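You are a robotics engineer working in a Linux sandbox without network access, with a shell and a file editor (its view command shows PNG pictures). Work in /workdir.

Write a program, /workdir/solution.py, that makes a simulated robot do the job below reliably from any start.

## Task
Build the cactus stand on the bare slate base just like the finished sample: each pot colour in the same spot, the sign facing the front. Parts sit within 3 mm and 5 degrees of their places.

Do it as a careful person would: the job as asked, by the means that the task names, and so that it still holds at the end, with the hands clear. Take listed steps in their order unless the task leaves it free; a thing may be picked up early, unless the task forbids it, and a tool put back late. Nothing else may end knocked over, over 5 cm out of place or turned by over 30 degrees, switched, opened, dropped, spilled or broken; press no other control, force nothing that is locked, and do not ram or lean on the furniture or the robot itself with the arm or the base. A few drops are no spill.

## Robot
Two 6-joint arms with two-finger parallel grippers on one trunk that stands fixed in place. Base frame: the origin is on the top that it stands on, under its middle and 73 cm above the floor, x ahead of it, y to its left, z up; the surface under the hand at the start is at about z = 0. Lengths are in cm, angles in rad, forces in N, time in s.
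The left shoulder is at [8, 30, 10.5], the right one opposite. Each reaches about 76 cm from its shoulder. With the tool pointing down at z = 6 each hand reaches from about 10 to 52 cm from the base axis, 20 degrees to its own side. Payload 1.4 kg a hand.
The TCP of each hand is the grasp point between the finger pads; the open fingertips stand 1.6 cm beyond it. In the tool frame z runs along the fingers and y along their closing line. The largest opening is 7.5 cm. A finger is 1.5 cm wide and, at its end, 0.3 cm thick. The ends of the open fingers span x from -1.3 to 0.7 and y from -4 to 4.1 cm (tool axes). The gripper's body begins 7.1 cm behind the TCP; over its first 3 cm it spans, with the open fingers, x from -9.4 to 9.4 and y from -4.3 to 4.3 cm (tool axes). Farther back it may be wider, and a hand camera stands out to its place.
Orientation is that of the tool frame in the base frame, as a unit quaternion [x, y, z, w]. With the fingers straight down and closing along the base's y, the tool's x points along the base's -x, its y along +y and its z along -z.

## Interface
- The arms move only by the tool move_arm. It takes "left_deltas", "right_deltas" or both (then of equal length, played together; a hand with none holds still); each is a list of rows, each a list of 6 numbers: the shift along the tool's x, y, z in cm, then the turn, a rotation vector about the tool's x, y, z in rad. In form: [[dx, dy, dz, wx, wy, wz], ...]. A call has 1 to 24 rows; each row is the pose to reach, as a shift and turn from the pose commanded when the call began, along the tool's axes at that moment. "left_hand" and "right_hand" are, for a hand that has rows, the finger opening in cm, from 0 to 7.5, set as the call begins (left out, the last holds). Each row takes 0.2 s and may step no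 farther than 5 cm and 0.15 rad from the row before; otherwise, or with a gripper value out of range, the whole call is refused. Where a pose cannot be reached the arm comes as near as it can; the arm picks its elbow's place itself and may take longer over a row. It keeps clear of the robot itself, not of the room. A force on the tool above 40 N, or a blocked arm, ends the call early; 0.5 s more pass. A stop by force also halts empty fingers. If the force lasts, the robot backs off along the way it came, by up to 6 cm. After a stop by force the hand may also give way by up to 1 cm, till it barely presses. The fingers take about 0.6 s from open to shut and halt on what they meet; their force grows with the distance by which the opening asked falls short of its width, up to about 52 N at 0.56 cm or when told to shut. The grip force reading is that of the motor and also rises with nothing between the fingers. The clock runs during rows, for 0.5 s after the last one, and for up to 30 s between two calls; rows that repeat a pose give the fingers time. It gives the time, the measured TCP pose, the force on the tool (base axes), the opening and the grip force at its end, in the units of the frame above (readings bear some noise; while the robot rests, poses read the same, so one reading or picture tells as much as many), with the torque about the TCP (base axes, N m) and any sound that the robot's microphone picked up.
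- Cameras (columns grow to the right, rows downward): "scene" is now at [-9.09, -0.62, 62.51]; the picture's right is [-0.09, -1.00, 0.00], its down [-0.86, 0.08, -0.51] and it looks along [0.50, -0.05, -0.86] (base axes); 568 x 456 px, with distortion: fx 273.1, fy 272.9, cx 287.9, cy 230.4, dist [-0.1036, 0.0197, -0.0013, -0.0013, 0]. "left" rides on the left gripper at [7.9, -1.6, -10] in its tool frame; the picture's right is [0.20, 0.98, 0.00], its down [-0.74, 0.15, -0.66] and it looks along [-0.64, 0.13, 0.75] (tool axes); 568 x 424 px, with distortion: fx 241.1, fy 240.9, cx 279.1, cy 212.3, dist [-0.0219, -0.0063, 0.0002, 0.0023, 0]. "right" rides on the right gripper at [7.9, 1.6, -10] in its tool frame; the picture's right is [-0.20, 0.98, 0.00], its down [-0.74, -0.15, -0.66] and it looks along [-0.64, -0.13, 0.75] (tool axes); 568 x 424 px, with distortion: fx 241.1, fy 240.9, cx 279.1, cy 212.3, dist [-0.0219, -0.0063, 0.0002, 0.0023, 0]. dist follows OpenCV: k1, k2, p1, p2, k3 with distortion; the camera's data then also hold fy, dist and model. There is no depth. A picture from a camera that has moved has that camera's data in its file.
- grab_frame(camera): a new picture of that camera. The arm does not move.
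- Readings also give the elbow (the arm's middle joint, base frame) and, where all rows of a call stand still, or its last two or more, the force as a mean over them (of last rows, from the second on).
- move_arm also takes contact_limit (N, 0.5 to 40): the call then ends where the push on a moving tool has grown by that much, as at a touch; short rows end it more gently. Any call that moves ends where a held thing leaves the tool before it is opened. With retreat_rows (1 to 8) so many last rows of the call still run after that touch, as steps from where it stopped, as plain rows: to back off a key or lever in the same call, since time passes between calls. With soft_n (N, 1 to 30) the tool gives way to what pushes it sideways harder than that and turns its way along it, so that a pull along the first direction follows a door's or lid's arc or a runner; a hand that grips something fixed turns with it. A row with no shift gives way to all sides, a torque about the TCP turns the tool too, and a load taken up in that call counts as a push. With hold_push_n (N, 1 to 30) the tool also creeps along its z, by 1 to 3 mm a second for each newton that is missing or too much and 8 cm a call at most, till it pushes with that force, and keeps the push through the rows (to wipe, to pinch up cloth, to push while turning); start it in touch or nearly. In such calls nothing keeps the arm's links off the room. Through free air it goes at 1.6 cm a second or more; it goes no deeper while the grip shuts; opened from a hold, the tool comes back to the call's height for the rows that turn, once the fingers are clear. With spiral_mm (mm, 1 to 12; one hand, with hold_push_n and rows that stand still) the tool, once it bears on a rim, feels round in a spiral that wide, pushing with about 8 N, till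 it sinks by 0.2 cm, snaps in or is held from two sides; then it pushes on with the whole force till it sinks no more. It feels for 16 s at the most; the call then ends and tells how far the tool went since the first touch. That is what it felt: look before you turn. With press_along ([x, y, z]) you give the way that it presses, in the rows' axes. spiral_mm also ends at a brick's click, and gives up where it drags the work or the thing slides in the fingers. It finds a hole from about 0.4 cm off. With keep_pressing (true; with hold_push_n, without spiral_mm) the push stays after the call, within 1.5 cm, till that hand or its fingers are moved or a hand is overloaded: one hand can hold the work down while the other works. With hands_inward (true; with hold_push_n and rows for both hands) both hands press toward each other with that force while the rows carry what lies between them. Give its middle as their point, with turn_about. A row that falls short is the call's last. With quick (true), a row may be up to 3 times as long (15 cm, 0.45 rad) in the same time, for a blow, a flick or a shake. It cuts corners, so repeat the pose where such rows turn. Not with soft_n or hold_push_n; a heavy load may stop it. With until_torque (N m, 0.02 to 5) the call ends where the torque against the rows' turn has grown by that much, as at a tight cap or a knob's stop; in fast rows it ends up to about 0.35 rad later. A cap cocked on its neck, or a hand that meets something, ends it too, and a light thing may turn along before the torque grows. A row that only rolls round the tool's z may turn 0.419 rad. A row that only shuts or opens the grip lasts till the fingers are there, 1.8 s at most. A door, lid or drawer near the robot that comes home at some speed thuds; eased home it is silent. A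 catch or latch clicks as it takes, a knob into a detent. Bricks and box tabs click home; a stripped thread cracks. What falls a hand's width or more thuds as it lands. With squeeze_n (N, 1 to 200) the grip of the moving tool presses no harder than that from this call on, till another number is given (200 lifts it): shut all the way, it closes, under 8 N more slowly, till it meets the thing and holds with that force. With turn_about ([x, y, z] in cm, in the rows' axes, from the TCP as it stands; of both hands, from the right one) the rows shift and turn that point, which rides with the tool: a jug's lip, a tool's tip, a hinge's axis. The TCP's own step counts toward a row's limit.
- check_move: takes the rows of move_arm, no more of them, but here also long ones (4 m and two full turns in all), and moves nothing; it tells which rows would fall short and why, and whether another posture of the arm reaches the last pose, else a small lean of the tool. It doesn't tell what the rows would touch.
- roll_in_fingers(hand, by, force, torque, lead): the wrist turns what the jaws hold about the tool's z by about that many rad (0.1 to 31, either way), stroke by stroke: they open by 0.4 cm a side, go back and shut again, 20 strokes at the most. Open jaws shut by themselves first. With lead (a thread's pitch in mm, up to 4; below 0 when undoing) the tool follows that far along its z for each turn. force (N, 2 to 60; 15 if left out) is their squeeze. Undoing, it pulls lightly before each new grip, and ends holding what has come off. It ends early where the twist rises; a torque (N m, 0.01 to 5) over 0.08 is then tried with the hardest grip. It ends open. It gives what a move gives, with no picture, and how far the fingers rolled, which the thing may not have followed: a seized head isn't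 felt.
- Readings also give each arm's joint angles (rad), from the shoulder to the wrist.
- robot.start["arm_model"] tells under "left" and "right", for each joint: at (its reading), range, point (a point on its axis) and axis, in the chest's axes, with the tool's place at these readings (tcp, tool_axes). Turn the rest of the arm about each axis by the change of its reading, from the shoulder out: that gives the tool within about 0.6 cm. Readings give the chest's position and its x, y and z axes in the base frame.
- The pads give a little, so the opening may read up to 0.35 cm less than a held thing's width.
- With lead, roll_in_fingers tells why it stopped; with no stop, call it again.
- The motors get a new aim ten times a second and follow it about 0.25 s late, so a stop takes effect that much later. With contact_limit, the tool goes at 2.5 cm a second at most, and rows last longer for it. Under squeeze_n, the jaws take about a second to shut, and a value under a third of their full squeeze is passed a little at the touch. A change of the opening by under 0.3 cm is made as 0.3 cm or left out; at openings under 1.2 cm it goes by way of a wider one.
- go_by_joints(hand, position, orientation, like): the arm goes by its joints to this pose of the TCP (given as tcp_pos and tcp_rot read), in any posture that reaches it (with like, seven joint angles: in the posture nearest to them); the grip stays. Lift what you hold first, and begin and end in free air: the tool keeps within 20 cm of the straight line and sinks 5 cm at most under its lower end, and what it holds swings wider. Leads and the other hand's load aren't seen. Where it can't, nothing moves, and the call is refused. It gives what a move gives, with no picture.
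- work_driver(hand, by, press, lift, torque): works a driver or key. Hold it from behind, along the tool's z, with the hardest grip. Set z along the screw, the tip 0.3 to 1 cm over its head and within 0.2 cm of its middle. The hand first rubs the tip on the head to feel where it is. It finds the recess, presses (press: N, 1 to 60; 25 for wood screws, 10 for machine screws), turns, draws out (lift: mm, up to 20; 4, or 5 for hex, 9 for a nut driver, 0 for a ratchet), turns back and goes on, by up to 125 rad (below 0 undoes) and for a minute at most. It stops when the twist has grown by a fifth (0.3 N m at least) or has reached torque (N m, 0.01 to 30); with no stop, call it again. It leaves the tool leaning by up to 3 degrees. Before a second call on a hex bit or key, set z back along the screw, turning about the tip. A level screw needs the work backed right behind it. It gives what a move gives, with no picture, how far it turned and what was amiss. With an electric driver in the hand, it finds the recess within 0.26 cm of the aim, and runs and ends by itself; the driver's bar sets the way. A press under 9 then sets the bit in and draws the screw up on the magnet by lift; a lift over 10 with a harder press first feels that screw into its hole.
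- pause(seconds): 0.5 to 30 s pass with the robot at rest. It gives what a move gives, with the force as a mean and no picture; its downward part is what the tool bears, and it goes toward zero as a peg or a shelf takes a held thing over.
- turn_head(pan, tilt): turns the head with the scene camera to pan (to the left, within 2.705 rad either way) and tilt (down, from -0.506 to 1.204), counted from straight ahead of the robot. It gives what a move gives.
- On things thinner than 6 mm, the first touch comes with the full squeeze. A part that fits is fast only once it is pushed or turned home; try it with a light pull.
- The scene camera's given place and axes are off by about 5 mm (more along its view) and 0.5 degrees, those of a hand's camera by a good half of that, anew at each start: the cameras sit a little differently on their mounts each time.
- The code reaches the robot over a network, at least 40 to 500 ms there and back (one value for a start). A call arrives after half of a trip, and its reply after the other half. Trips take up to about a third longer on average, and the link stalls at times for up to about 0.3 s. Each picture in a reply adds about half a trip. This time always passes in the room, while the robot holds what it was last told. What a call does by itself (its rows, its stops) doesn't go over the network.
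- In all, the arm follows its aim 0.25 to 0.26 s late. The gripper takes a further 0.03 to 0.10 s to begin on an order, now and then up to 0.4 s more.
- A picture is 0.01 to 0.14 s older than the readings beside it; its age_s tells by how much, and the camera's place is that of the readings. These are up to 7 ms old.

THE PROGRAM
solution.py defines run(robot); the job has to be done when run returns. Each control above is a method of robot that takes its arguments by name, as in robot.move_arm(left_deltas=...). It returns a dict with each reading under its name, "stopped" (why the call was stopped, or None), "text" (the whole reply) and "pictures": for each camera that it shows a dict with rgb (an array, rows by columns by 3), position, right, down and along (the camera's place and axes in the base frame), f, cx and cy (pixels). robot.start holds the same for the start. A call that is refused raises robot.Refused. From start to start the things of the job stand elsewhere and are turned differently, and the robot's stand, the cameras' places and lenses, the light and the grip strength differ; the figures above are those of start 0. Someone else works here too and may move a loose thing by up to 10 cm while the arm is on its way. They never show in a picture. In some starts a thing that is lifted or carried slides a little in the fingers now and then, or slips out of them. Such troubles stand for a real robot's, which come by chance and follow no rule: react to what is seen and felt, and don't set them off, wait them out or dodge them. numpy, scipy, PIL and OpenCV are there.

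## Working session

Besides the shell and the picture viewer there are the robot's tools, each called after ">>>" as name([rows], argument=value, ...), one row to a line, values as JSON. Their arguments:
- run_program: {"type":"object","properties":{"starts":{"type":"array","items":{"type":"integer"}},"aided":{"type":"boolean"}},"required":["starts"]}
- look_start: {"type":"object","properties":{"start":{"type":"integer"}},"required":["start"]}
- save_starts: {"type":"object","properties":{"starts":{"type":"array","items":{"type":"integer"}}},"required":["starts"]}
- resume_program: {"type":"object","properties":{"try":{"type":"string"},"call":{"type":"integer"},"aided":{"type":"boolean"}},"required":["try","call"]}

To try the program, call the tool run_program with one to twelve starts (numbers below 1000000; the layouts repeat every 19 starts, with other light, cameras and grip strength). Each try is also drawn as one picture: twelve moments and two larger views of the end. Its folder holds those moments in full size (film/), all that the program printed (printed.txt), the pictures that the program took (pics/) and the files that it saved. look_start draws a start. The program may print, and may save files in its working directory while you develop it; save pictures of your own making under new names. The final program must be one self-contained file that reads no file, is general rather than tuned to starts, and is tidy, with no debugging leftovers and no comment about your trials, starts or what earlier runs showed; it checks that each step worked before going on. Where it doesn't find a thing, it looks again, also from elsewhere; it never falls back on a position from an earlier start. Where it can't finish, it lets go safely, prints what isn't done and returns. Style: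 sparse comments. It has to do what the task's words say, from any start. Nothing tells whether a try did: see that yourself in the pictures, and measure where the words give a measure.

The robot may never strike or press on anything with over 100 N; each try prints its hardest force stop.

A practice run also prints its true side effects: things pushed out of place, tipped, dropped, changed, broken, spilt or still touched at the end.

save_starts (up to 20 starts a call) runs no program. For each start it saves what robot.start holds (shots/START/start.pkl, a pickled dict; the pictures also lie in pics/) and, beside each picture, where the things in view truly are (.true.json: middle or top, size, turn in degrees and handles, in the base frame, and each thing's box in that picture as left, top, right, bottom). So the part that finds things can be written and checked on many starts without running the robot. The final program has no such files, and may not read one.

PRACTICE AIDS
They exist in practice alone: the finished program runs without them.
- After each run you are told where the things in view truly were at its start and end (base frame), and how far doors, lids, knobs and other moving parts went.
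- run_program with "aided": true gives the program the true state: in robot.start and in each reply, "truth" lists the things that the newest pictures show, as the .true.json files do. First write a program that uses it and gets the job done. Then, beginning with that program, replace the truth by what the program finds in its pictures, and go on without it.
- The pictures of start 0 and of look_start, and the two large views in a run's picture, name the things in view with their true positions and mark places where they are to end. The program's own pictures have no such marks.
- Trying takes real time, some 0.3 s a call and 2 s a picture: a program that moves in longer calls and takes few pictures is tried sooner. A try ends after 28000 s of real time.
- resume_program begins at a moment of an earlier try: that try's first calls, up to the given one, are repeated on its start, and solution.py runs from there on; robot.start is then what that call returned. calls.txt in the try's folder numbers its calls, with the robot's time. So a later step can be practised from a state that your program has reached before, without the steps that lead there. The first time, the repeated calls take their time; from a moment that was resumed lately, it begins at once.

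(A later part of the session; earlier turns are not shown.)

```bash
cd /workdir && cat src/d_arm.py src/e_room.py
```

```text
# ---------------------------------------------------------------- an arm

JOINTS = [0, 1, 3, 4, 5, 6]
FRICTION = np.array([0.007, 0.017, 0.015, 0.011, 0.012, 0.011])
SCATTER = np.array([0.0025, 0.003, 0.004, 0.003, 0.0025, 0.0025])
STIFFNESS = np.array([8000, 8000, 8000, 1000, 1000, 1000])
PLAY = np.array([0.18, 0.05, 0.02, 0.02, 0.1, 0.065]) * DEG
# What the motors don't read: joint offsets, sag under gravity, the tool's seat and the foot's seat.
USUAL = np.r_[np.zeros(6), np.array([0, 0.2, -0.15, 1.6, 2.8, -1]) * DEG, 0.24, 0, -0.1, np.zeros(9)]
UNUSUAL = np.r_[np.array([1, 1, 1, 3, 3, 3, 0.01, 0.5, 0.5, 1.5, 1.5, 1]) * DEG, [0.08] * 3, [0.4 * DEG] * 3,
                0.6, 0.6, 0.08, 0.002, 0.002, 0.015]


class Trouble(Exception):
    pass


class Blocked(Trouble):
    """The hand can't be brought there that way."""


class Arm:
    def __init__(self, robot, name):
        self.robot, self.name, self.side = robot, name, 1 if name == "right" else -1
        start = robot.start
        model = start["arm_model"][name]
        chest = pose(start["chest position"], frame(*start["chest axes"]))
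        self.zero, self.limits = np.array(model["at"])[JOINTS], np.array(model["range"])[JOINTS]
        self.points = apply(chest, np.array(model["point"])[JOINTS])
        self.axes = unit(np.array(model["axis"])[JOINTS]) @ chest[:3, :3].T
        self.home = chest @ pose(model["tcp"], frame(*model["tool_axes"]))
        self.errors, self.friction, self.play = USUAL.copy(), FRICTION.copy(), np.zeros(6)
        self.read(start)
        self.mount = inv(self.told) @ View(start["pictures"][name]).told
        self.aim, self.aim_known = self.motor.copy(), False
        self.lens = View(start["pictures"][name])
        self.lens.rgb = None
        self.opening, self.load, self.taken = self.width, None, None

    def read(self, reply):
        get = {key[len(self.name) + 1:]: value for key, value in reply.items() if key.startswith(self.name)}
        self.told = pose(get["tcp_pos"], Rotation.from_quat(get["tcp_rot"]).as_matrix())
        self.width, self.force = get["gripper_width"], np.array(get["contact_force"], float)
        q = np.array(get["joint angles"])[JOINTS]
        T, J = self.jacobian(q)
        w = np.array([0.05, 0.05, 0.05, 1, 1, 1])
        J, e = J * w[:, None], self.miss(T, self.told) * w
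        self.motor = q + np.linalg.solve(J.T @ J + np.eye(6), J.T @ e)
        self.torque = np.array(get["wrist_torque"])  #DEBUG

    @property
    def q(self):
        """The joints' angles, which trail the motors' by their play."""
        return self.motor - PLAY * self.play

    # kinematics

    def chain(self, q):
        R, p = np.eye(3), np.zeros(3)
        axes, points = np.empty((6, 3)), np.empty((6, 3))
        for i in range(6):
            axes[i], points[i] = R @ self.axes[i], R @ self.points[i] + p
            R = R @ rot(self.axes[i] * (q[i] - self.zero[i]))
            p = points[i] - R @ self.points[i]
        return pose(p, R) @ self.home, axes, points

    def jacobian(self, q):
        T, axes, points = self.chain(q)
        return T, np.vstack([np.cross(axes, T[:3, 3] - points).T, axes.T])

    @staticmethod
    def miss(T, goal):
        return np.r_[goal[:3, 3] - T[:3, 3], rotvec(goal[:3, :3] @ T[:3, :3].T)]

    def tool_at(self, q, errors=None):
        """Where the tool truly is at these joint angles."""
        errors = self.errors if errors is None else errors
        T, axes, points = self.chain(q)
        lever = np.zeros(6)
        for mass, at, last in ((0.5, points[2], 2), (0.5, points[3], 3), (1.0, T[:3, 3] - 10 * T[:3, 2], 6)):
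            d = at - points[:last]
            lever[:last] += mass * (d[:, 0] * axes[:last, 1] - d[:, 1] * axes[:last, 0]) / 30
        T = self.chain(q + errors[:6] + errors[6:12] * lever)[0]
        return pose(errors[18:21], rot(errors[21:])) @ nudge(T, errors[12:18])

    @property
    def tool(self):
        return self.tool_at(self.q)

    def solve(self, goal, q=None, margin=0.035):
        """Joint angles that put the tool at goal, and by how much (cm) they miss it."""
        if q is None:
            away = goal[:3, 3] - 14 * goal[:3, 2] - self.points[0]
            turn = np.arctan2(away[1], away[0])
            roll = wrap(turn - np.arctan2(-goal[0, 1], goal[1, 1]))
            q = np.array([self.side * turn, 0.1, 1.7, 1.1, 1.57, self.side * roll])
        low, high = self.limits[:, 0] + margin, self.limits[:, 1] - margin
        q, w = np.clip(q, low, high), np.array([1, 1, 1, 8, 8, 8])
        for _ in range(25):
            J, e = self.jacobian(q)[1] * w[:, None], self.miss(self.tool_at(q), goal) * w
            step = np.linalg.solve(J.T @ J + 0.2 * np.eye(6), J.T @ e)
            J = J * ~((q <= low) & (step < 0) | (q >= high) & (step > 0))
            step = np.linalg.solve(J.T @ J + 0.2 * np.eye(6), J.T @ e)
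            q = np.clip(q + step * min(1, 0.4 / (np.abs(step).max() + 1e-9)), low, high)
            if np.abs(step).max() < 3e-4:
                break
        return q, np.linalg.norm(e)

    # motion

    def jump(self, q):
        T = self.chain(q)[0]
        self.read(self.robot.go_by_joints(hand=self.name, position=T[:3, 3].tolist(),
                                          orientation=Rotation.from_matrix(T[:3, :3]).as_quat().tolist(),
                                          like=np.insert(q, 2, 0.0).tolist()))
        self.aim, self.aim_known = q.copy(), True

    def send(self, aims, opening=None, check=False, **options):
        """Gives the motors these aims, a row each."""
        if not self.aim_known:
            with contextlib.suppress(self.robot.Refused):
                self.jump(self.motor)
        rows = [self.aim]
        for q in aims:
            step = gap(self.chain(rows[-1])[0], self.chain(q)[0])
            parts = 1 + int(max(np.linalg.norm(step[:3]) / 4.3, np.linalg.norm(step[3:]) / 0.125))
            rows += list(np.linspace(rows[-1], q, parts + 1)[1:])
        if opening is not None:
            self.opening = options[self.name + "_hand"] = float(opening)
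        for k in range(1, len(rows), 24):
            part, origin, motor = rows[k:k + 24], self.chain(self.aim)[0], self.motor
            deltas = {self.name + "_deltas": [gap(origin, self.chain(q)[0]).tolist() for q in part]}
            if check and "would fall short" in self.robot.check_move(**deltas)["text"]:
                note("SHORT", self, text=self.robot.last["text"][:200], first=part[0], last=part[-1])  #DEBUG
                raise Blocked(f"the {self.name} arm would fall short")
            reply = self.robot.move_arm(**deltas, **options)
            self.read(reply)
            for q in part[:-1] + [None]:
                moved = self.motor if q is None else np.clip(motor, q - self.friction, q + self.friction)
                self.play, motor = np.clip(self.play + (moved - motor) / PLAY, -1, 1), moved
            self.aim = part[-1].copy()
            if reply["stopped"] or "out of reach" in reply["text"] or np.abs(self.aim - self.motor).max() > 0.25:
                note("STOP", self, text=str(reply["stopped"]) + str([l for l in reply["text"].split("\n") if "reach" in l]), lag=self.aim - self.motor)  #DEBUG
                self.aim, self.aim_known = self.motor.copy(), False
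                raise Trouble(f"the {self.name} arm stopped: {reply['stopped'] or 'it fell short'}")

    def follow(self, path, opening=None):
        """Takes the joints along a path, leading each by its play and friction."""
        at, motor, aims = self.q, self.motor, []
        for q in path:
            way = np.sign(q - at) * (np.abs(q - at) > 0.0015)
            at, motor = np.where(way, q, at), np.where(way, q + way * PLAY, motor)
            aims.append(np.clip(motor + way * self.friction, self.limits[:, 0] + 0.008, self.limits[:, 1] - 0.008))
        self.send(aims, opening, check=True)

    def line(self, goal, start=None, q=None, pace=1.5):
        """Joint path that takes the tool straight to goal and eases in; None if it is out of reach."""
        start, q = self.tool if start is None else start, self.q if q is None else q
        d = gap(start, goal)
        n = 2 + int(max(np.linalg.norm(d[:3]), np.linalg.norm(d[3:]) * 20) / pace)
        path = []
        for s in 1 - (1 - np.arange(1, n + 1) / n) ** 1.5:
            q, off = self.solve(nudge(start, s * d), q)
            if off > 0.25:
                return None
            path.append(q)
        return path

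    def glide(self, goal, pace=1.5, opening=None):
        path = self.line(goal, pace=pace)
        if path is None:
            raise Blocked(f"the {self.name} hand can't reach there")
        self.follow(path, opening)

    def error(self, goal, where):
        """The shift and turn that would bring the tool to goal, at the pose where and along its axes."""
        return gap(where, goal @ inv(self.tool) @ where)

    def correct(self, error, where, tolerance):
        """One small step, by those joints that do more good than their jerks do harm."""
        _, axes, points = self.chain(self.q)
        R = where[:3, :3]
        J = np.hstack([np.cross(axes, where[:3, 3] - points) @ R, axes @ R]).T / tolerance[:, None]
        e, noise = error / tolerance, (J ** 2).sum(0) * SCATTER ** 2
        best = (np.inf, None)
        for used in itertools.product((False, True), repeat=6):
            used, step = np.array(used), np.zeros(6)
            if used.any():
                A = J[:, used]
                step[used] = np.linalg.solve(A.T @ A + 2500 * np.eye(used.sum()), A.T @ e)
                free = np.clip(self.q + step, self.limits[:, 0] + 0.02, self.limits[:, 1] - 0.02) - self.q
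                step = np.where(used, free, 0)
                best = min(best, (((e - J @ step) ** 2).sum() + noise[used].sum(), step), key=lambda b: b[0])
        self.step(best[1])

    def step(self, step):
        way, before, idle = np.sign(step), self.motor, 0.6 * (self.aim - self.motor)
        step = step + PLAY * (way - self.play) * np.abs(way)
        self.send([before + np.where(way, step + way * self.friction, np.clip(idle, -self.friction / 2, self.friction / 2))])
        lag = (self.aim - self.motor) * way
        learn = np.where((self.motor - before) * way > 0.0015, 0.15, 0.5) * np.abs(way)
        self.friction = np.clip(self.friction + learn * (lag - self.friction), 0.6 * FRICTION, 1.6 * FRICTION)
        STEPS.append((self.name, step, self.motor - before, self.aim - before, idle))  #DEBUG

    def settle(self, goal, where, tolerance, steps=8):
        """Brings the tool to goal within tolerance (cm and degrees, at the pose where)."""
        tolerance = np.array(tolerance, float) * [1, 1, 1, DEG, DEG, DEG]
        for k in range(steps + 1):
            error = self.error(goal, where)
            size = np.abs(error / tolerance).max()
            if size < 1 + 0.08 * k or k == steps:
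                note("settle", self, k=k, e=error * [1, 1, 1, 57, 57, 57])  #DEBUG
                return size
            self.correct(error, where, tolerance)

    def levers(self, point):
        """How far a point that rides with the tool rises for a radian of each joint."""
        _, axes, points = self.chain(self.q)
        return np.cross(axes, point - points)[:, 2]

    def bearing(self, point, force):
        """What the motors' aims must add to press that point straight down with a force."""
        levers = self.levers(point)
        return -levers * force / STIFFNESS - np.sign(levers[1]) * self.friction * np.eye(6)[1]

    def grip(self, opening, **options):
        self.send([self.motor] * (3 if opening else 8), opening, **options)

    def picture(self):
        view = View(self.robot.grab_frame(camera=self.name)["pictures"][self.name])
        view.T = self.tool @ self.mount
        return view

    def fingers(self):
        return Body(gripper_shape(self.side, round(self.width, 2)), inv(self.mount), rides=True)

    def as_body(self):
        """The hand and forearm where they are now, as something to keep clear of and to see past."""
        T = self.tool
        S = copy.copy(gripper_shape(self.side, round(self.width, 2)))
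        balls = arm_points(self, self.q, self.width, None)
        balls = balls[(balls[:, 3] > 1) | (np.arange(len(balls)) % 7 == 0)]
        P = apply(inv(T), balls[:, :3])
        S.blocks = np.c_[P, P, np.maximum(balls[:, 3], 1.0) + 2.5]
        S.radius = np.linalg.norm(P - S.centre, axis=1).max() + 6.5
        return Body(S, T)


# ---------------------------------------------------------------- keeping clear of things

OVERHEAD = 7.0
FOOT = ConvexHull(np.vstack([rectangle((-3.6, 3.6), (-10, 10), 0), circle(0, 0, 6.4, 3.6, 8)])).equations


@functools.lru_cache(64)
def hand_points(side, opening):
    """Points that cover the hand, in the tool's frame, each with a radius."""
    fingers, body = Shape((1, 1, 1)), Shape((1, 1, 1))
    fingers.solids = gripper_shape(side, opening).solids[:4]
    body.box((-9.2, 0.7), (-4.2, 4.2), (-8.3, -6.9))
    body.box((-9, -7), (-2.5, 2.5), (-10.4, -8.3))
    wrist = [(-4.4, 0, z, 3.3) for z in (-11, -13.5, -16)]
    camera = [(8.4, 1.8 * side, -11.2, 2.1)] + [(x, 0.2 * side * x, -11.5, 1.8) for x in (0, 2, 4, 6)]
    return np.vstack([np.pad(fingers.skin(0.7), ((0, 0), (0, 1))),
                      np.pad(body.skin(0.9), ((0, 0), (0, 1)), constant_values=0.2), wrist, camera])


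@functools.lru_cache(64)
def load_points(shape):
    return shape.skin(0.6)


def post_shape(radius, height):
    S = block_shape((-radius, radius), (-radius, radius), (0, height))
    S.blocks = np.array([[0, 0, 0, 0, 0, max(height - radius, 0), radius]], float)
    return S


def distance(points, bodies):
    """Least distance from balls (x, y, z, radius) to the bodies' blocks."""
    least = 6.0
    for b in bodies:
        P = (points[:, :3] - b.T[:3, 3]) @ b.T[:3, :3]
        near = np.linalg.norm(P - b.shape.centre, axis=1) - points[:, 3] < b.shape.radius + least
        if near.any():
            B, P = b.shape.blocks, P[near, None]
            out = np.maximum(B[:, :3] - P, P - B[:, 3:6])
            d = np.linalg.norm(np.maximum(out, 0), axis=2) + np.minimum(out.max(2), 0)
            least = min(least, (d - B[:, 6] - points[near, 3:]).min())
    return least


def arm_points(arm, q, opening, load):
    """Balls that cover the hand, the forearm and a load (shape, pose in the tool's frame)."""
    T, joints = arm.tool_at(q), arm.chain(q)[2]
    balls = hand_points(arm.side, round(opening, 1))
    if load is not None:
        balls = np.vstack([balls, np.pad(apply(load[1], load_points(load[0])), ((0, 0), (0, 1)))])
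    links = np.vstack([np.linspace(joints[2], joints[3], 8), (joints[3] + joints[4]) / 2, joints[4]])
    return np.vstack([np.c_[apply(T, balls[:, :3]), balls[:, 3]], np.c_[links, np.full(len(links), 4.0)]])


def own_room(arm, q, opening):
    """Room to the zones round its leaning pole, its upper arms and its feet that the robot keeps a hand out of."""
    balls = hand_points(arm.side, round(opening, 1))
    T, _, joints = arm.chain(q)
    P, upper = apply(T, balls[:, :3]), joints[2] - joints[1]
    along = np.clip((P - joints[1]) @ upper / (upper @ upper), 0, 1)
    foot = (np.c_[P[:, 0], np.abs(P[:, 1]), P[:, 2]] - np.abs(joints[0]) * [1, 1, 0]) @ FOOT[:, :3].T + FOOT[:, 3]
    return (np.min([np.hypot(P[:, 0] + 0.145 * P[:, 2], P[:, 1]) - 5.4,
                    np.linalg.norm(P - joints[1] - along[:, None] * upper, axis=1) - 4.85,
                    np.hypot(P[:, 0] - joints[0, 0] - 1.2, P[:, 1] + 1.05 * joints[0, 1]) - 5.9,
                    foot.max(1) - 2.0], 0) - balls[:, 3]).min()


def clearance(arm, q, bodies, opening, load=None, floor=0.0):
    balls = arm_points(arm, q, opening, load)
    return min(distance(balls, bodies), (balls[:, 2] - balls[:, 3]).min() - floor, 3 * own_room(arm, q, opening))


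def resample(arm, corners, step, turn):
    """Joint path through corners in steps of about so many cm or rad, slow at both ends."""
    path = np.vstack([corners[:1]] + [np.linspace(a, b, 9)[1:] for a, b in zip(corners, corners[1:])])
    poses = [arm.chain(q)[0] for q in path]
    gaps = np.array([gap(a, b) for a, b in zip(poses, poses[1:])])
    length = np.maximum(np.linalg.norm(gaps[:, :3], axis=1) / step, np.linalg.norm(gaps[:, 3:], axis=1) / turn)
    length = np.r_[0, np.cumsum(length + 1e-6)]
    n = int(length[-1]) + 3
    pace = np.minimum(1, np.minimum(np.arange(1, n + 1) / 2, np.arange(n, 0, -1) / 3))
    at = np.cumsum(pace) / pace.sum() * length[-1]
    return np.array([np.interp(at, length, path[:, j]) for j in range(6)]).T


def route(arm, start, goal, bodies, opening, load, margin):
    """Corners of a joint path from start to goal that keeps the margin, over the top if need be."""
    def room(q):
        return clearance(arm, q, bodies, opening, load)

    def lowest(q):
        balls = arm_points(arm, q, opening, load)
        return (balls[:, 2] - balls[:, 3]).min()

    def climb(q, height, back):
        T, out = arm.tool_at(q), [q]
        rise = height - T[2, 3]
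        for s in np.linspace(0, 1, 2 + int(rise / 4))[1:] if rise > 0.5 else ():
            way = EZ - back * (T[:3, 2] - T[2, 2] * EZ)
            out.append(arm.solve(shifted(T, s * rise * way), out[-1])[0])
        return out

    ends = [(arm.tool_at(q)[:3, 3], room(q), lowest(q)) for q in (start, goal)]
    top = max(end[0][2] for end in ends)
    best = (-9, None)
    for height in [0, top, top + 3] + [h for h in (9, 12, 15, 18, 21, 24, 28, 32) if h > top + 4]:
        for back in (0, 0.7, -0.8) if height else (0,):
            corners = climb(start, height, back) + climb(goal, height, back)[::-1]
            worst = 9
            for q in resample(arm, corners, 1.2, 0.08):
                at = arm.tool_at(q)[:3, 3]
                need = min([margin] + [0.7 * free - 0.1 + 0.1 * np.linalg.norm(at - p) for p, free, _ in ends])
                high = min([OVERHEAD] + [low - 1 + 0.7 * np.linalg.norm((at - p)[:2]) for p, _, low in ends])
                worst = min(worst, room(q) - need, lowest(q) - high)
                if worst < best[0]:
                    break
            if worst >= 0:
                return corners
            best = max(best, (worst, corners), key=lambda b: b[0])
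    return best[1] if best[0] > -0.5 * margin else None
```

```bash
cd /workdir && cat src/j_place.py
```

```text
# ---------------------------------------------------------------- putting a part in its place

class Placing:
    def __init__(self, job, arm, place, turn):
        self.job, self.arm, self.place, self.turn = job, arm, place, turn
        self.kind = KINDS[arm.load.shape]
        self.helped, self.doubt, self.tried = False, 1.0, []

    def seat(self, rise=0.0):
        return self.job.seat(self.place) @ flat_pose(0, 0, self.turn, rise)

    def goal(self, rise):
        """The tool's pose with the part so far above its seat."""
        return self.seat(rise) @ inv(self.arm.mount @ self.arm.load.T)

    def entry(self, rise=0.0):
        return self.seat(rise) @ pose(self.kind.entry)

    def error(self):
        """Where the part's leading end is, from its seat."""
        return gap(self.entry(), self.job.held(self.arm).T @ pose(self.kind.entry))

    def look(self, doubt=0.1):
        job, arm = self.job, self.arm
        if not job.watch_stand(arm, doubt) and not job.watch_stand(arm, 1.0):
            raise Trouble("the stand isn't where it was")
        if self.helped:
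            self.doubt = 0.0 if job.watch_aside(arm, self.doubt) else 1.0

    def call_helper(self):
        """Has the other hand look on from the side, from another place each time."""
        job, arm = self.job, self.arm
        if arm.load.shape is not BOARD:
            self.helped = job.turn_to(job.other(arm), [job.held(arm, 1), job.base], (19, 24, 30, 36), self.tried) or self.helped
            self.doubt = 0.0 if self.helped and job.watch_aside(arm, 1.0) else 1.0

    def above(self, rim, rise):
        """The pose from which the shoulder alone brings the part down onto a rim."""
        q = self.arm.solve(self.goal(rim), self.arm.q)[0]
        q[1] += rise / self.arm.levers(self.entry(rim)[:3, 3])[1]
        return self.arm.tool_at(q)

    def tell(self, tag):  #DEBUG
        note(tag, self.arm, e=self.error() * [1, 1, 1, 57, 57, 57], f=self.arm.force)  #DEBUG

    def check_room(self):
        """A part that has shifted in the fingers may need the hand where there is no room for it."""
        arm = self.arm
        q, off = arm.solve(self.goal(0), arm.q)
        if off > 0.25 or distance(arm_points(arm, q, arm.width, None), self.job.obstacles()) < -0.15:
            raise Trouble(f"the {arm.load.name} has shifted in the fingers")

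    def align(self, rim):
        arm, tolerance = self.arm, np.array(self.kind.put)
        self.check_room()
        arm.glide(self.above(rim, 0.35), 0.7)
        for _ in range(3):
            self.look()
            self.check_room()
            if arm.settle(self.above(rim, 0.25), self.entry(rim), 1.3 * tolerance, 0) < 1:
                return True
            left = arm.settle(self.above(rim, 0.25), self.entry(rim), tolerance)
        return left < 4

    def tap(self, rim):
        """Lets the part down onto a rim, ever more firmly; true if it goes past."""
        arm, point = self.arm, self.entry(rim)[:3, 3]
        q = arm.motor.copy()
        q[1] -= (self.error()[2] - rim) / arm.levers(point)[1]
        for forces in [f for f in ((0, 1.5), (3, 4), (5.5, 7)) if f[1] <= self.kind.firm]:
            arm.send([q + arm.bearing(point, force) for force in forces])
            self.tell("tap")  #DEBUG
            if self.error()[2] < rim - 0.22 - 0.025 * forces[1]:
                return True
        return False

    def press(self):
        """Pushes the part home; true if it is seen to sit there."""
        arm, kind, point = self.arm, self.kind, self.entry()[:3, 3]
        for force, slack in ((0.45 * kind.firm, 0.2), (kind.firm, min(0.4, 0.45 * kind.rims[-1]))):
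            path = arm.line(self.goal(0), pace=0.3)
            if path is None:
                return False
            arm.send([q + arm.bearing(point, f) for q, f in zip(path, np.linspace(1, force, len(path)))])
            self.look()
            self.tell("press")  #DEBUG
            e = self.error()
            if e[2] + np.abs(e[3:5]) @ kind.reach < slack:
                return True
        return False

    def rise_to(self, height):
        if self.error()[2] < height - 0.25:
            self.arm.glide(shifted(self.arm.tool, (height - self.error()[2]) * EZ), 0.4)

    def insert(self):
        rims = self.kind.rims
        for attempt in range(12):
            self.rise_to(rims[0] + 0.35)
            if attempt % 4 == 0:
                self.call_helper()
            if not attempt:  #DEBUG
                snapshot(self.job, "hover", P=self)  #DEBUG
            aligned = self.align(rims[0])
            self.tell("aligned")  #DEBUG
            past = aligned and self.tap(rims[0])
            if past and len(rims) > 1:
                rims = rims[1:]
            elif past and self.press():
                return
            else:
                rims = [rim for rim in self.kind.rims if self.error()[2] > rim - 0.45] or self.kind.rims[-1:]
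        raise Trouble(f"the {self.arm.load.name} doesn't go in")

    def run(self):
        job, arm = self.job, self.arm
        job.attempt = (arm, self.goal(0))
        job.travel(arm, arm.solve(self.goal(self.kind.rims[0] + 1.5))[0])
        self.look(1.0)
        try:
            self.insert()
        except Trouble:
            self.rise_to(self.kind.lift)
            raise
        job.let_go(arm, self.seat(), self.place)
        job.confirm([self.place], arm)
```

```bash
cd /workdir && cat src/k_job.py
```

```text
# ---------------------------------------------------------------- taking and placing

class Kind:
    """How a kind of part is held and put in place."""

    def __init__(self, shape, across, width, opening, tip, leans, rims, entry, reach, take, put, squeeze):
        self.shape, self.across, self.width, self.opening, self.tip = shape, across, width, opening, np.array(tip)
        self.leans, self.rims, self.entry, self.reach = leans, rims, np.array(entry, float), np.array(reach)
        self.take, self.put, self.squeeze, self.lift = take, put, squeeze, rims[0] + 0.6
        self.room, self.firm = (0.7, 4) if shape is POT else (1.2, 9)
        self.edge_on = width < 1

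    def grasps(self):
        """Poses of the tool in the part's frame, each with a cost and an opening, the best first."""
        spots = {BOARD: [(0.6 * abs(y), y * EY, self.opening) for y in (0, 1.8, -1.8)],
                 SIGN: [(0.6 * abs(y), y * EY, self.opening) for y in (0, 2, -2, 4, -4)],
                 POT: [(0, 0, self.opening), (2, (0.3, 0, 0.15), 3.0), (2, (-0.3, 0, 0.1), 3.0)]}
        found = []
        for rank, lean in enumerate(np.array(self.leans) * DEG):
            for yaw in (0,) if self.across == 1 else (np.pi / 2, -np.pi / 2):
                axes = tool_axes(yaw, lean)
                for cost, aside, opening in spots.get(self.shape, [(0, 0, self.opening)]):
                    tip = self.tip + aside + 0.55 * abs(np.sin(lean)) * EZ
                    found.append((cost + 0.3 * min(rank, 7), pose(tip - 1.6 * axes[:, 2], axes), opening))
        return sorted(found, key=lambda f: f[0])

    def fills(self, opening):
        return -0.25 < opening - self.width < 0.2

    def held(self, load, loose, depth):
        """How well a load's pose is known: tightly along the closing line, to depth along the line of sight."""
        axis, pinch = np.arange(3) == self.across, self.tip + 0.6 * EZ
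        shift, turn = (0.02, 0.2) if self.edge_on else (0.05, 1.0)
        cov = np.linalg.inv(spread(np.where(axis, shift, 0.12 * loose), np.where(axis, 1.5 * loose, turn)))
        sight = unit((pinch - inv(load.T)[:3, 3]) * ~axis)
        cov[:3, :3] += (depth ** 2 - (0.12 * loose) ** 2) * np.outer(sight, sight)
        lever = np.eye(6)
        lever[:3, 3:] = np.cross(np.eye(3), pinch)
        return np.linalg.inv(lever @ cov @ lever.T)

    def pinched(self, within):
        """The part's pose in the tool's frame once the fingers have centred and squared it."""
        closing = within[:3, self.across] * np.sign(within[1, self.across])
        tip = apply(within, self.tip)
        return pose(tip * [1, 0, 1], rot(np.cross(closing, EY))) @ pose(-tip) @ within


KINDS = {
    PANEL: Kind(PANEL, 1, 0.4, 2.4, (0.6, 0, 3.4), (20, 27, 13, 34, 41), [TONGUE], (0, 0, -TONGUE), (0, 3),
                (0.25, 0.1, 0.25, 1.2, 1.5, 1.2), (0.045, 0.04, 0.15, 1.2, 0.7, 0.4), 200),
    BOARD: Kind(BOARD, 0, 3.0, 4.6, (0, 0, 0.14), (14, 20, 7, 26, 0, 33, -8, 40, 47), [TAB], (0, 0, 0), (5, 0),
                (0.2, 0.3, 0.06, 1.5, 1.0, 2.0), (0.05, 0.04, 0.15, 0.7, 1.2, 0.35), 200),
    SIGN: Kind(SIGN, 0, 0.4, 2.0, (0, 0, 1.1), (20, 26, 14, 32, 38, 46), [FORK + NOTCH, FORK], (0, 0, 0), (5, 0),
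               (0.1, 0.25, 0.15, 1.2, 1.2, 1.2), (0.05, 0.04, 0.15, 0.7, 1.2, 0.35), 200),
    POT: Kind(POT, 1, 2.0, 3.8, (0, 0, 0.95), (24, 19, 29, 14, 35, 8, 42, 0, 47, -15, -28), [POCKET], (0, 0, 0), (0, 0),
              (0.1, 0.12, 0.12, 1.5, 1.5, 6), (0.06, 0.06, 0.12, 1.5, 1.5, 6), 20),
}


Plan = collections.namedtuple("Plan", "cost arm grasp opening start turn")


def backed(T, span, back=1.0):
    """The tool's pose drawn up and back by span."""
    return shifted(T, span * unit(EZ - back * (T[:3, 2] - T[2, 2] * EZ) / (1 - T[2, 2])))


class Job(Survey):
    def __init__(self, robot):
        super().__init__(robot)
        self.failed, self.attempt, self.workplace = [], None, None

    def seat(self, place):
        """Where the part for this place belongs, by the parts that bear it."""
        what, *at = place
        if what == "panel":
            return nudge(self.base.T, [SLOT_X, at[0] * SLOT_Y, BASE_TOP, 0, 0, 0])
        if what == "pot":
            board = self.built["board", at[0]].T
            side = at[1] * np.sign(board[:3, 1] @ self.base.T[:3, 1])
            return pose(apply(board, (0, side * POCKET_Y, BOARD_TOP - POCKET)), self.base.T[:3, :3])
        x, z, up = (STEP_X[at[0]], STEP_Z[at[0]], TAB) if what == "board" else \
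            (POST_X, POST_Z - FORK - NOTCH, FORK + NOTCH)
        left, right = (apply(self.built["panel", side].T, (x, 0, z + up)) for side in (1, -1))
        upright = self.base.T[:3, 2]
        ahead = unit(np.cross(left - right, upright))
        return pose((left + right) / 2 - up * upright, frame(ahead, np.cross(upright, ahead), upright))

    def stance(self, arm, goal, part, opening):
        """Cost of taking or leaving a part with the tool at goal; infinite if it can't be done."""
        kind, q, worst = KINDS[part.shape], None, 9
        cost = 0.02 * max(0, np.linalg.norm(goal[:2, 3] - arm.points[0, :2]) - 35)
        for T in (T for a, T in self.failed if a is arm):
            cost += 3 * np.exp(-np.sum((gap(goal, T) * [1, 1, 1, 6, 6, 6]) ** 2) / 8)
        for rise in (0, kind.lift):
            q, off = arm.solve(shifted(goal, rise * EZ), q)
            own = own_room(arm, q, opening)
            if off > 0.05 or own < 0.05:
                return np.inf
            spare = np.minimum(q - arm.limits[:, 0], arm.limits[:, 1] - q)
            cost += 1.5 * (np.maximum(0, 1 - spare / 0.15) ** 2).sum() + 2 * max(0, 1 - q[2] / 0.8)
            cost += max(0, 1 - own / 2.5) ** 2 + 4 * max(0, 1 - own) ** 2
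            worst = min(worst, distance(arm_points(arm, q, opening, None), self.obstacles(part)))
        return np.inf if worst < 0.15 else cost + 4 * max(0, 1 - worst / kind.room) ** 2

    def stand_off(self, arm, goal, span, opening):
        """Joint angles that put the hand about span away from a pose, with room round it."""
        found = []
        for rank, (part, back) in enumerate(itertools.product((1, 0.7, 0.45), (1, 0, -0.6))):
            q, off = arm.solve(backed(goal, part * span, back))
            if off < 0.25 * span:
                room = clearance(arm, q, self.obstacles(), opening)
                found.append((min(room, 0.1 * span) - 0.02 * rank, q))
        room, q = max(found, key=lambda f: f[0], default=(-1, None))
        if room < -0.1:
            raise Blocked(f"no room for the {arm.name} hand")
        return q

    def plan(self, part, start, seat, limit=np.inf):
        """The best way to bring a part from one pose to another; None if each costs more than limit."""
        def cheapest(T, turns, price, budget):
            found = (np.inf, 0)
            for turn in sorted(turns, key=abs):
                if price * abs(turn) < min(budget, found[0]):
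                    cost = self.stance(arm, T @ flat_pose(0, 0, turn) @ grasp, part, opening)
                    found = min(found, (cost + price * abs(turn), turn))
            return found

        best, pot = None, part.shape is POT
        for (cost, grasp, opening), arm in itertools.product(KINDS[part.shape].grasps(), self.arms):
            if pot:
                away = start[:3, 3] - arm.points[0]
                start = flat_pose(*start[:2, 3], np.arctan2(away[1], away[0]), start[2, 3])
            turns = np.arange(-120, 121, 15) * DEG if pot else [0, np.pi] if part.shape is BOARD else [0]
            put, turn = cheapest(seat, turns if pot and seat[2, 3] < 1 else turns[6:11] if pot else [0], 1.0, limit - cost)
            if cost + put >= limit:
                continue
            take, spin = cheapest(start, turns, 0.5 * pot, limit - cost - put)
            if cost + put + take < limit:
                limit = cost + put + take
                best = Plan(limit, arm, grasp, opening, start @ flat_pose(0, 0, spin), turn)
        return best

    def watch_part(self, arm, part, doubt):
        """Finds a loose part near where it should be; doubt is 1 for a first look."""
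        view = arm.picture()
        before, others = part.T.copy(), [arm.fingers()] + [b for b in self.things.values() if b is not part]
        turn = 0.01 if part.shape is POT else 0.3 + 3 * doubt
        tilt = 0.1 if part.shape is POT else 0.5
        lean = 0.5 + 1.5 * doubt if part.shape is PANEL else tilt
        info = spread([0.1 + 0.6 * doubt, 0.1 + 0.6 * doubt, 0.1 + 0.15 * doubt], [lean, tilt, turn])
        need = 0.4 if KINDS[part.shape].edge_on else 0.5
        score = search(view, [part], others, info, False, need + 0.25, 6 if doubt > 0.5 else 1, 40 if doubt > 0.5 else 14)
        note("part " + part.name, arm, view, [part], score=score, d=gap(before, part.T) * [1, 1, 1, 57, 57, 57], n=part.shown)  #DEBUG
        if score < need:
            part.T = before
        return score >= need

    def take(self, part, plan):
        kind, arm, grasp, part.T = KINDS[part.shape], plan.arm, plan.grasp, plan.start
        self.attempt = (arm, part.T @ grasp)
        for span, doubt in ((7.0, 1.0), (2.5, 0.15)):
            self.travel(arm, self.stand_off(arm, part.T @ grasp, span, plan.opening), 1.5 * doubt + 0.3, plan.opening)
            if not self.watch_part(arm, part, doubt):
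                part.tint, part.missed = None, part.missed + 1
                self.empty.append((part.shape, part.T))
                raise Trouble(f"the {part.name} isn't where it was")
        tip = pose(apply(part.T, kind.tip), part.T[:3, :3])
        arm.glide(backed(part.T @ grasp, 0.4), 0.8)
        arm.settle(backed(part.T @ grasp, 0.3), tip, np.array(kind.take) * [1, 1, 3, 1, 1, 1], 4)
        self.watch_part(arm, part, 0.05)
        if arm.settle(part.T @ grasp, tip, kind.take) > 3.5:
            raise Trouble(f"the fingers don't get round the {part.name}")
        within = inv(arm.tool) @ part.T
        arm.grip(0, squeeze_n=kind.squeeze)
        note("grip", arm, w=arm.width, e=gap(inv(grasp), within) * [1, 1, 1, 57, 57, 57], f=arm.force)  #DEBUG
        if not kind.fills(arm.width):
            arm.grip(plan.opening)
            arm.glide(backed(arm.tool, 2.5))
            raise Trouble(f"the {part.name} wasn't gripped")
        del self.things[part.name]
        arm.load = Body(part.shape, inv(arm.mount) @ kind.pinched(within), rides=True, name=part.name)
        arm.load.tint, arm.taken = part.tint, (part.T, arm.load.T)
        arm.glide(shifted(arm.tool, kind.lift * EZ), 0.5)
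        self.watch_load(arm, arm.picture())

    def watch_load(self, arm, view):
        """Finds the part in the fingers, as far as the hand's own camera can tell."""
        load, kind = arm.load, KINDS[arm.load.shape]
        if not kind.fills(arm.width):
            raise Trouble(f"the {load.name} has slipped out")
        before = inv(arm.mount) @ kind.pinched(arm.mount @ load.T)
        others, best = [arm.fingers()] + list(self.things.values()), (0.4, before)
        for loose, tries, bar in ((0.1, 0, 0),) if kind.edge_on else ((1, 0, 0), (5, 5, 0.12)):
            if best[0] < 0.72:
                load.T = before.copy()
                info = kind.held(load, loose, 0.02 if load.shape is POT else 0.12 * loose)
                score = search(view, [load], others, info, False, 0.72, tries, 40)
                best = max(best, (score - bar, load.T), key=lambda b: b[0])
        load.T = best[1]
        note("load", arm, view, [load], score=best[0], loose=loose, d=gap(before, load.T) * [1, 1, 1, 57, 57, 57], n=load.shown, w=arm.width)  #DEBUG

    def frame_parts(self):
        return [self.base] + [b for b in self.built.values() if b.shape is not POT]

    def find_stand(self, view, hiders, doubt):
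        """Moves the view to where it must be to show the stand so."""
        told, parts = view.T.copy(), self.frame_parts()
        others = hiders + [b for b in self.things.values() if b not in parts]
        info = spread(0.12 + 0.4 * doubt, 0.3 + 0.7 * doubt)
        score = search(view, parts, others, info, True, 0.75, 5, 32 if doubt > 0.5 else 14)
        if score > 0.55:
            for b in parts[1:]:
                b.info = spread(0.02, [0.6 if b.shape is PANEL else 0.1, 0.1, 0.15]) if b.shape is not BOARD else \
                    spread([0.03, 0.05, 0.02], 0.2)
            fit(view, parts, others, info, (4, 3, 2), told)
            for b in parts:
                b.info = None
        self.score = score  #DEBUG
        return score > 0.55

    def watch_stand(self, arm, doubt, view=None):
        """Finds the stand, and the part in the hand, in one picture."""
        view = view or arm.picture()
        if arm.load:
            self.watch_load(arm, view)
        told, before = arm.tool @ arm.mount, self.base.T
        view.T = told.copy()
        found = self.find_stand(view, [arm.fingers()] + [arm.load] * bool(arm.load), doubt)
        if found:
            shift = told @ inv(view.T)
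            for b in [self.base, *self.built.values()]:
                b.T = shift @ b.T
        view.T = told
        note("stand", arm, view, self.frame_parts(), score=self.score, d=gap(before, self.base.T) * [1, 1, 1, 57, 57, 57], sd=np.sqrt(np.diag(view.cov))[:3],  #DEBUG
             lean=[gap(self.base.T, b.T)[3] / DEG for b in self.frame_parts() if b.shape is PANEL])  #DEBUG
        return found

    def held(self, arm, doubt=0.0):
        """The part in the hand as a thing in the room; doubt is 1 until it has been seen from the side."""
        load, kind = arm.load, KINDS[arm.load.shape]
        info = kind.held(load, 1 + 0.7 * doubt, 0.15 + 0.45 * doubt) if kind.edge_on else \
            kind.held(load, 0.4, 0.12 + 0.25 * doubt)
        return Body(load.shape, arm.tool @ arm.mount @ load.T, info, name=load.name)

    def watch_aside(self, arm, doubt):
        """The other hand's camera tells how far the part is from this hand's camera."""
        helper, part = self.other(arm), self.held(arm, doubt)
        view, hiders = helper.picture(), [helper.fingers(), arm.as_body()]
        if not self.find_stand(view, hiders + [part], 1.0):
            note("aside fails", helper, view, [part] + self.frame_parts(), s2=self.score)  #DEBUG
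            return False
        before = part.T.copy()  #DEBUG
        score = search(view, [part], hiders + list(self.things.values()), part.info, False, 0.85, 8 if doubt else 3)
        note("aside", helper, view, [part] + self.frame_parts(), score=score, s2=self.score, d=gap(before, part.T) * [1, 1, 1, 57, 57, 57], sd=np.sqrt(np.diag(part.cov))[:3], n=part.shown)  #DEBUG
        if score > 0.55:
            arm.load.T = inv(arm.tool @ arm.mount) @ part.T
        return score > 0.55

    def lower(self, arm, T):
        """Sets the part in the hand down at a pose on the table, or back into its slot."""
        def goal(rise):
            return shifted(T @ inv(arm.mount @ arm.load.T), rise * EZ)

        kind = KINDS[arm.load.shape]
        self.travel(arm, arm.solve(goal(kind.lift + 1))[0], 1.0)
        self.watch_load(arm, arm.picture())
        rise, tolerance = (kind.lift, kind.put) if kind.edge_on else (0.35, (0.4, 0.4, 0.2, 1.5, 1.5, 5))
        arm.glide(goal(rise + 0.15), 0.6)
        arm.settle(goal(rise), T, tolerance, 3)
        arm.send([q + arm.bearing(T[:3, 3], 1.5) for q in arm.line(goal(0), pace=0.2) or [arm.q]])
        self.let_go(arm, T)

    def let_go(self, arm, T, place=None):
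        part = self.things[arm.load.name] = Body(arm.load.shape, T, name=arm.load.name)
        part.tint = arm.load.tint
        if place:
            self.built[place] = part
        arm.send([arm.motor])
        arm.grip(KINDS[part.shape].width + 1.2)
        arm.load = None
        arm.glide(backed(arm.tool, 1.0), 0.5)
        self.travel(arm, self.stand_off(arm, arm.tool, 3.0, arm.width), 0.3)

    def put_back(self, arm):
        origin, within = arm.taken
        if KINDS[arm.load.shape].edge_on:
            arm.load.T = within
        self.lower(arm, origin)

    def relay(self, part, place):
        """Moves a part to a spot from which it can be brought to its place."""
        points = load_points(part.shape)
        spots = [flat_pose(x, y, yaw) for x in np.arange(18, 40, 3.0) for y in np.arange(-36, 18, 3.0)
                 for yaw in ((0,) if part.shape is POT else (0, 0.7, -0.7))]
        spots = [T for T in spots if self.workplace.find_simplex(apply(T, points)[:, :2]).min() >= 0 and
                 distance(np.c_[apply(T, points), np.zeros(len(points))], self.obstacles(part)) > 2.5]
        spots.sort(key=lambda T: apart(T, part.T) + apart(T, self.base.T) - T[0, 3])
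        spots = (T for T in spots[:40:2] if self.plan(part, T, self.seat(place), 3))
        plans = [(self.plan(part, part.T, T), T) for T in itertools.islice(spots, 3)]
        plans = sorted((p for p in plans if p[0]), key=lambda p: p[0].cost)
        if not plans:
            raise Trouble(f"no way to take the {part.name}")
        plan, T = plans[0]
        note(f"relay {part.name}", plan.arm, cost=plan.cost, opening=plan.opening, z=plan.grasp[:3, 2], to=T[:2, 3])  #DEBUG
        self.take(part, plan)
        self.lower(plan.arm, T @ flat_pose(0, 0, plan.turn))

    def candidates(self, place):
        """The parts that would do for a place, in the order to try them."""
        def effort(board):
            plan = self.plan(board, board.T, self.seat(("board", 2)))
            return plan.cost if plan else 99

        if place[0] == "pot":
            return [self.pot_for(place)]
        if place[0] == "board":
            boards = self.loose(BOARD)
            return sorted(boards, key=effort, reverse=True) if len(boards) > 1 else boards
        return sorted(self.loose(PANEL if place[0] == "panel" else SIGN), key=lambda b: -b.T[1, 3])

    def fetch(self, place):
        """Takes a part for the place; gives the arm, and the turn that the part is to have there."""
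        for _ in range(6):
            parts = self.candidates(place)
            if not parts:
                raise Trouble(f"no {place[0]} can be found")
            try:
                for part in parts:
                    plan = self.plan(part, part.T, self.seat(place), 7 if part.shape in (POT, BOARD) else np.inf)
                    if plan:
                        note(f"plan {place} {part.name}", plan.arm, cost=plan.cost, lean=np.arccos(-plan.grasp[2, 2]) / DEG, turn=plan.turn / DEG)  #DEBUG
                        self.take(part, plan)
                        return plan.arm, plan.turn
                self.relay(parts[0], place)
            except Blocked:
                note("BLOCKED")  #DEBUG
                if any(arm.load for arm in self.arms):
                    raise
                self.failed.append(self.attempt)
        raise Trouble(f"no way to bring a {place[0]}")

    def seen_seated(self, arm, places):
        """Those of the places whose parts this hand's camera shows sitting in them."""
        view, good = arm.picture(), []
        for place in places if self.watch_stand(arm, 0.6, view) else ():
            part = self.built[place]
            seen = Body(part.shape, part.T.copy(), name=part.name)
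            others = [arm.fingers()] + [b for b in self.things.values() if b is not part]
            score = search(view, [seen], others, spread(0.15, [2, 2, 0.01 if part.shape is POT else 1]), False, 0.75, 2, 14)
            off = gap(part.T, seen.T)
            if score > 0.55 and np.linalg.norm(off[:3]) < 0.3 and np.linalg.norm(off[3:]) < 4 * DEG:
                good.append(place)
            note("placed " + part.name, arm, view, [seen], ok=place in good, score=score, d=off * [1, 1, 1, 57, 57, 57], n=seen.shown)  #DEBUG
        return good

    def confirm(self, places, arm=None):
        """Looks, from several sides if need be, whether parts sit in their places; any that doesn't is loose again."""
        tried = []
        for _ in range(4):
            arm = arm or self.look_over([self.built[place] for place in places], (20, 25, 30), tried)
            if not arm:
                break
            good = self.seen_seated(arm, places)
            places, arm = [place for place in places if place not in good], None
            if not places:
                return
        names = [self.built.pop(place).name for place in places]
        raise Trouble(f"not seen in its place: {', '.join(names)}")

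    def recover(self):
        """Frees the hands after a step that failed, and looks over the table again."""
        for arm in self.arms:
            if arm.load and not KINDS[arm.load.shape].fills(arm.width):
                arm.load = None
            if arm.load and not KINDS[arm.load.shape].edge_on:
                self.put_back(arm)
        self.survey("base")

    def fill(self, place):
        arm = turn = None
        for attempt in range(8):
            try:
                if attempt:
                    self.recover()
                if place in self.built:
                    return self.confirm([place])
                if not (arm and arm.load):
                    arm, turn = self.fetch(place)
                return Placing(self, arm, place, turn).run()
            except (Trouble, self.robot.Refused) as trouble:
                note(f"TROUBLE {trouble}")  #DEBUG
                snapshot(self, "trouble")  #DEBUG
                print(f"{describe(place)}: {trouble}")
                self.failed += [self.attempt] * bool(self.attempt)
                self.attempt = None
        raise Trouble(f"the {describe(place)} couldn't be put in its place")

    def prepare(self):
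        self.clear_view()
        self.survey("base", "rack", "holder", "sample")
        for arm in self.arms * 3:
            if arm not in self.calibrated:
                if self.calibrate(arm) and self.base_stayed():
                    self.calibrated.append(arm)
                else:
                    del self.things["base"]
                    self.survey("base")
        if len(self.calibrated) < 2:
            raise Trouble("the hands' cameras don't find the base")
        self.read_sample()
        self.inspect_pots()
        corners = np.vstack([apply(b.T, b.shape.corners)[:, :2] for b in self.things.values()])
        self.workplace = Delaunay(corners)

    def build(self):
        for _ in range(3):
            for place in PLACES:
                if place not in self.built:
                    snapshot(self, "_".join(map(str, place)))  #DEBUG
                    self.fill(place)
            snapshot(self, "end")  #DEBUG
            try:
                return self.confirm(POT_PLACES + [("sign",)])
            except Trouble as trouble:
                print(trouble)

    def finish(self):
        """Puts back what is still held, parks the arms and tells what isn't done."""
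        for arm in sorted(self.arms, key=lambda arm: not arm.load) * 3:
            with contextlib.suppress(Trouble, self.robot.Refused):
                if arm.load and KINDS[arm.load.shape].fills(arm.width):
                    self.put_back(arm)
                self.park(arm)
        missing = [describe(place) for place in PLACES if place not in self.built]
        print(f"Not done: {', '.join(missing)}." if missing else "The stand is built.")
```

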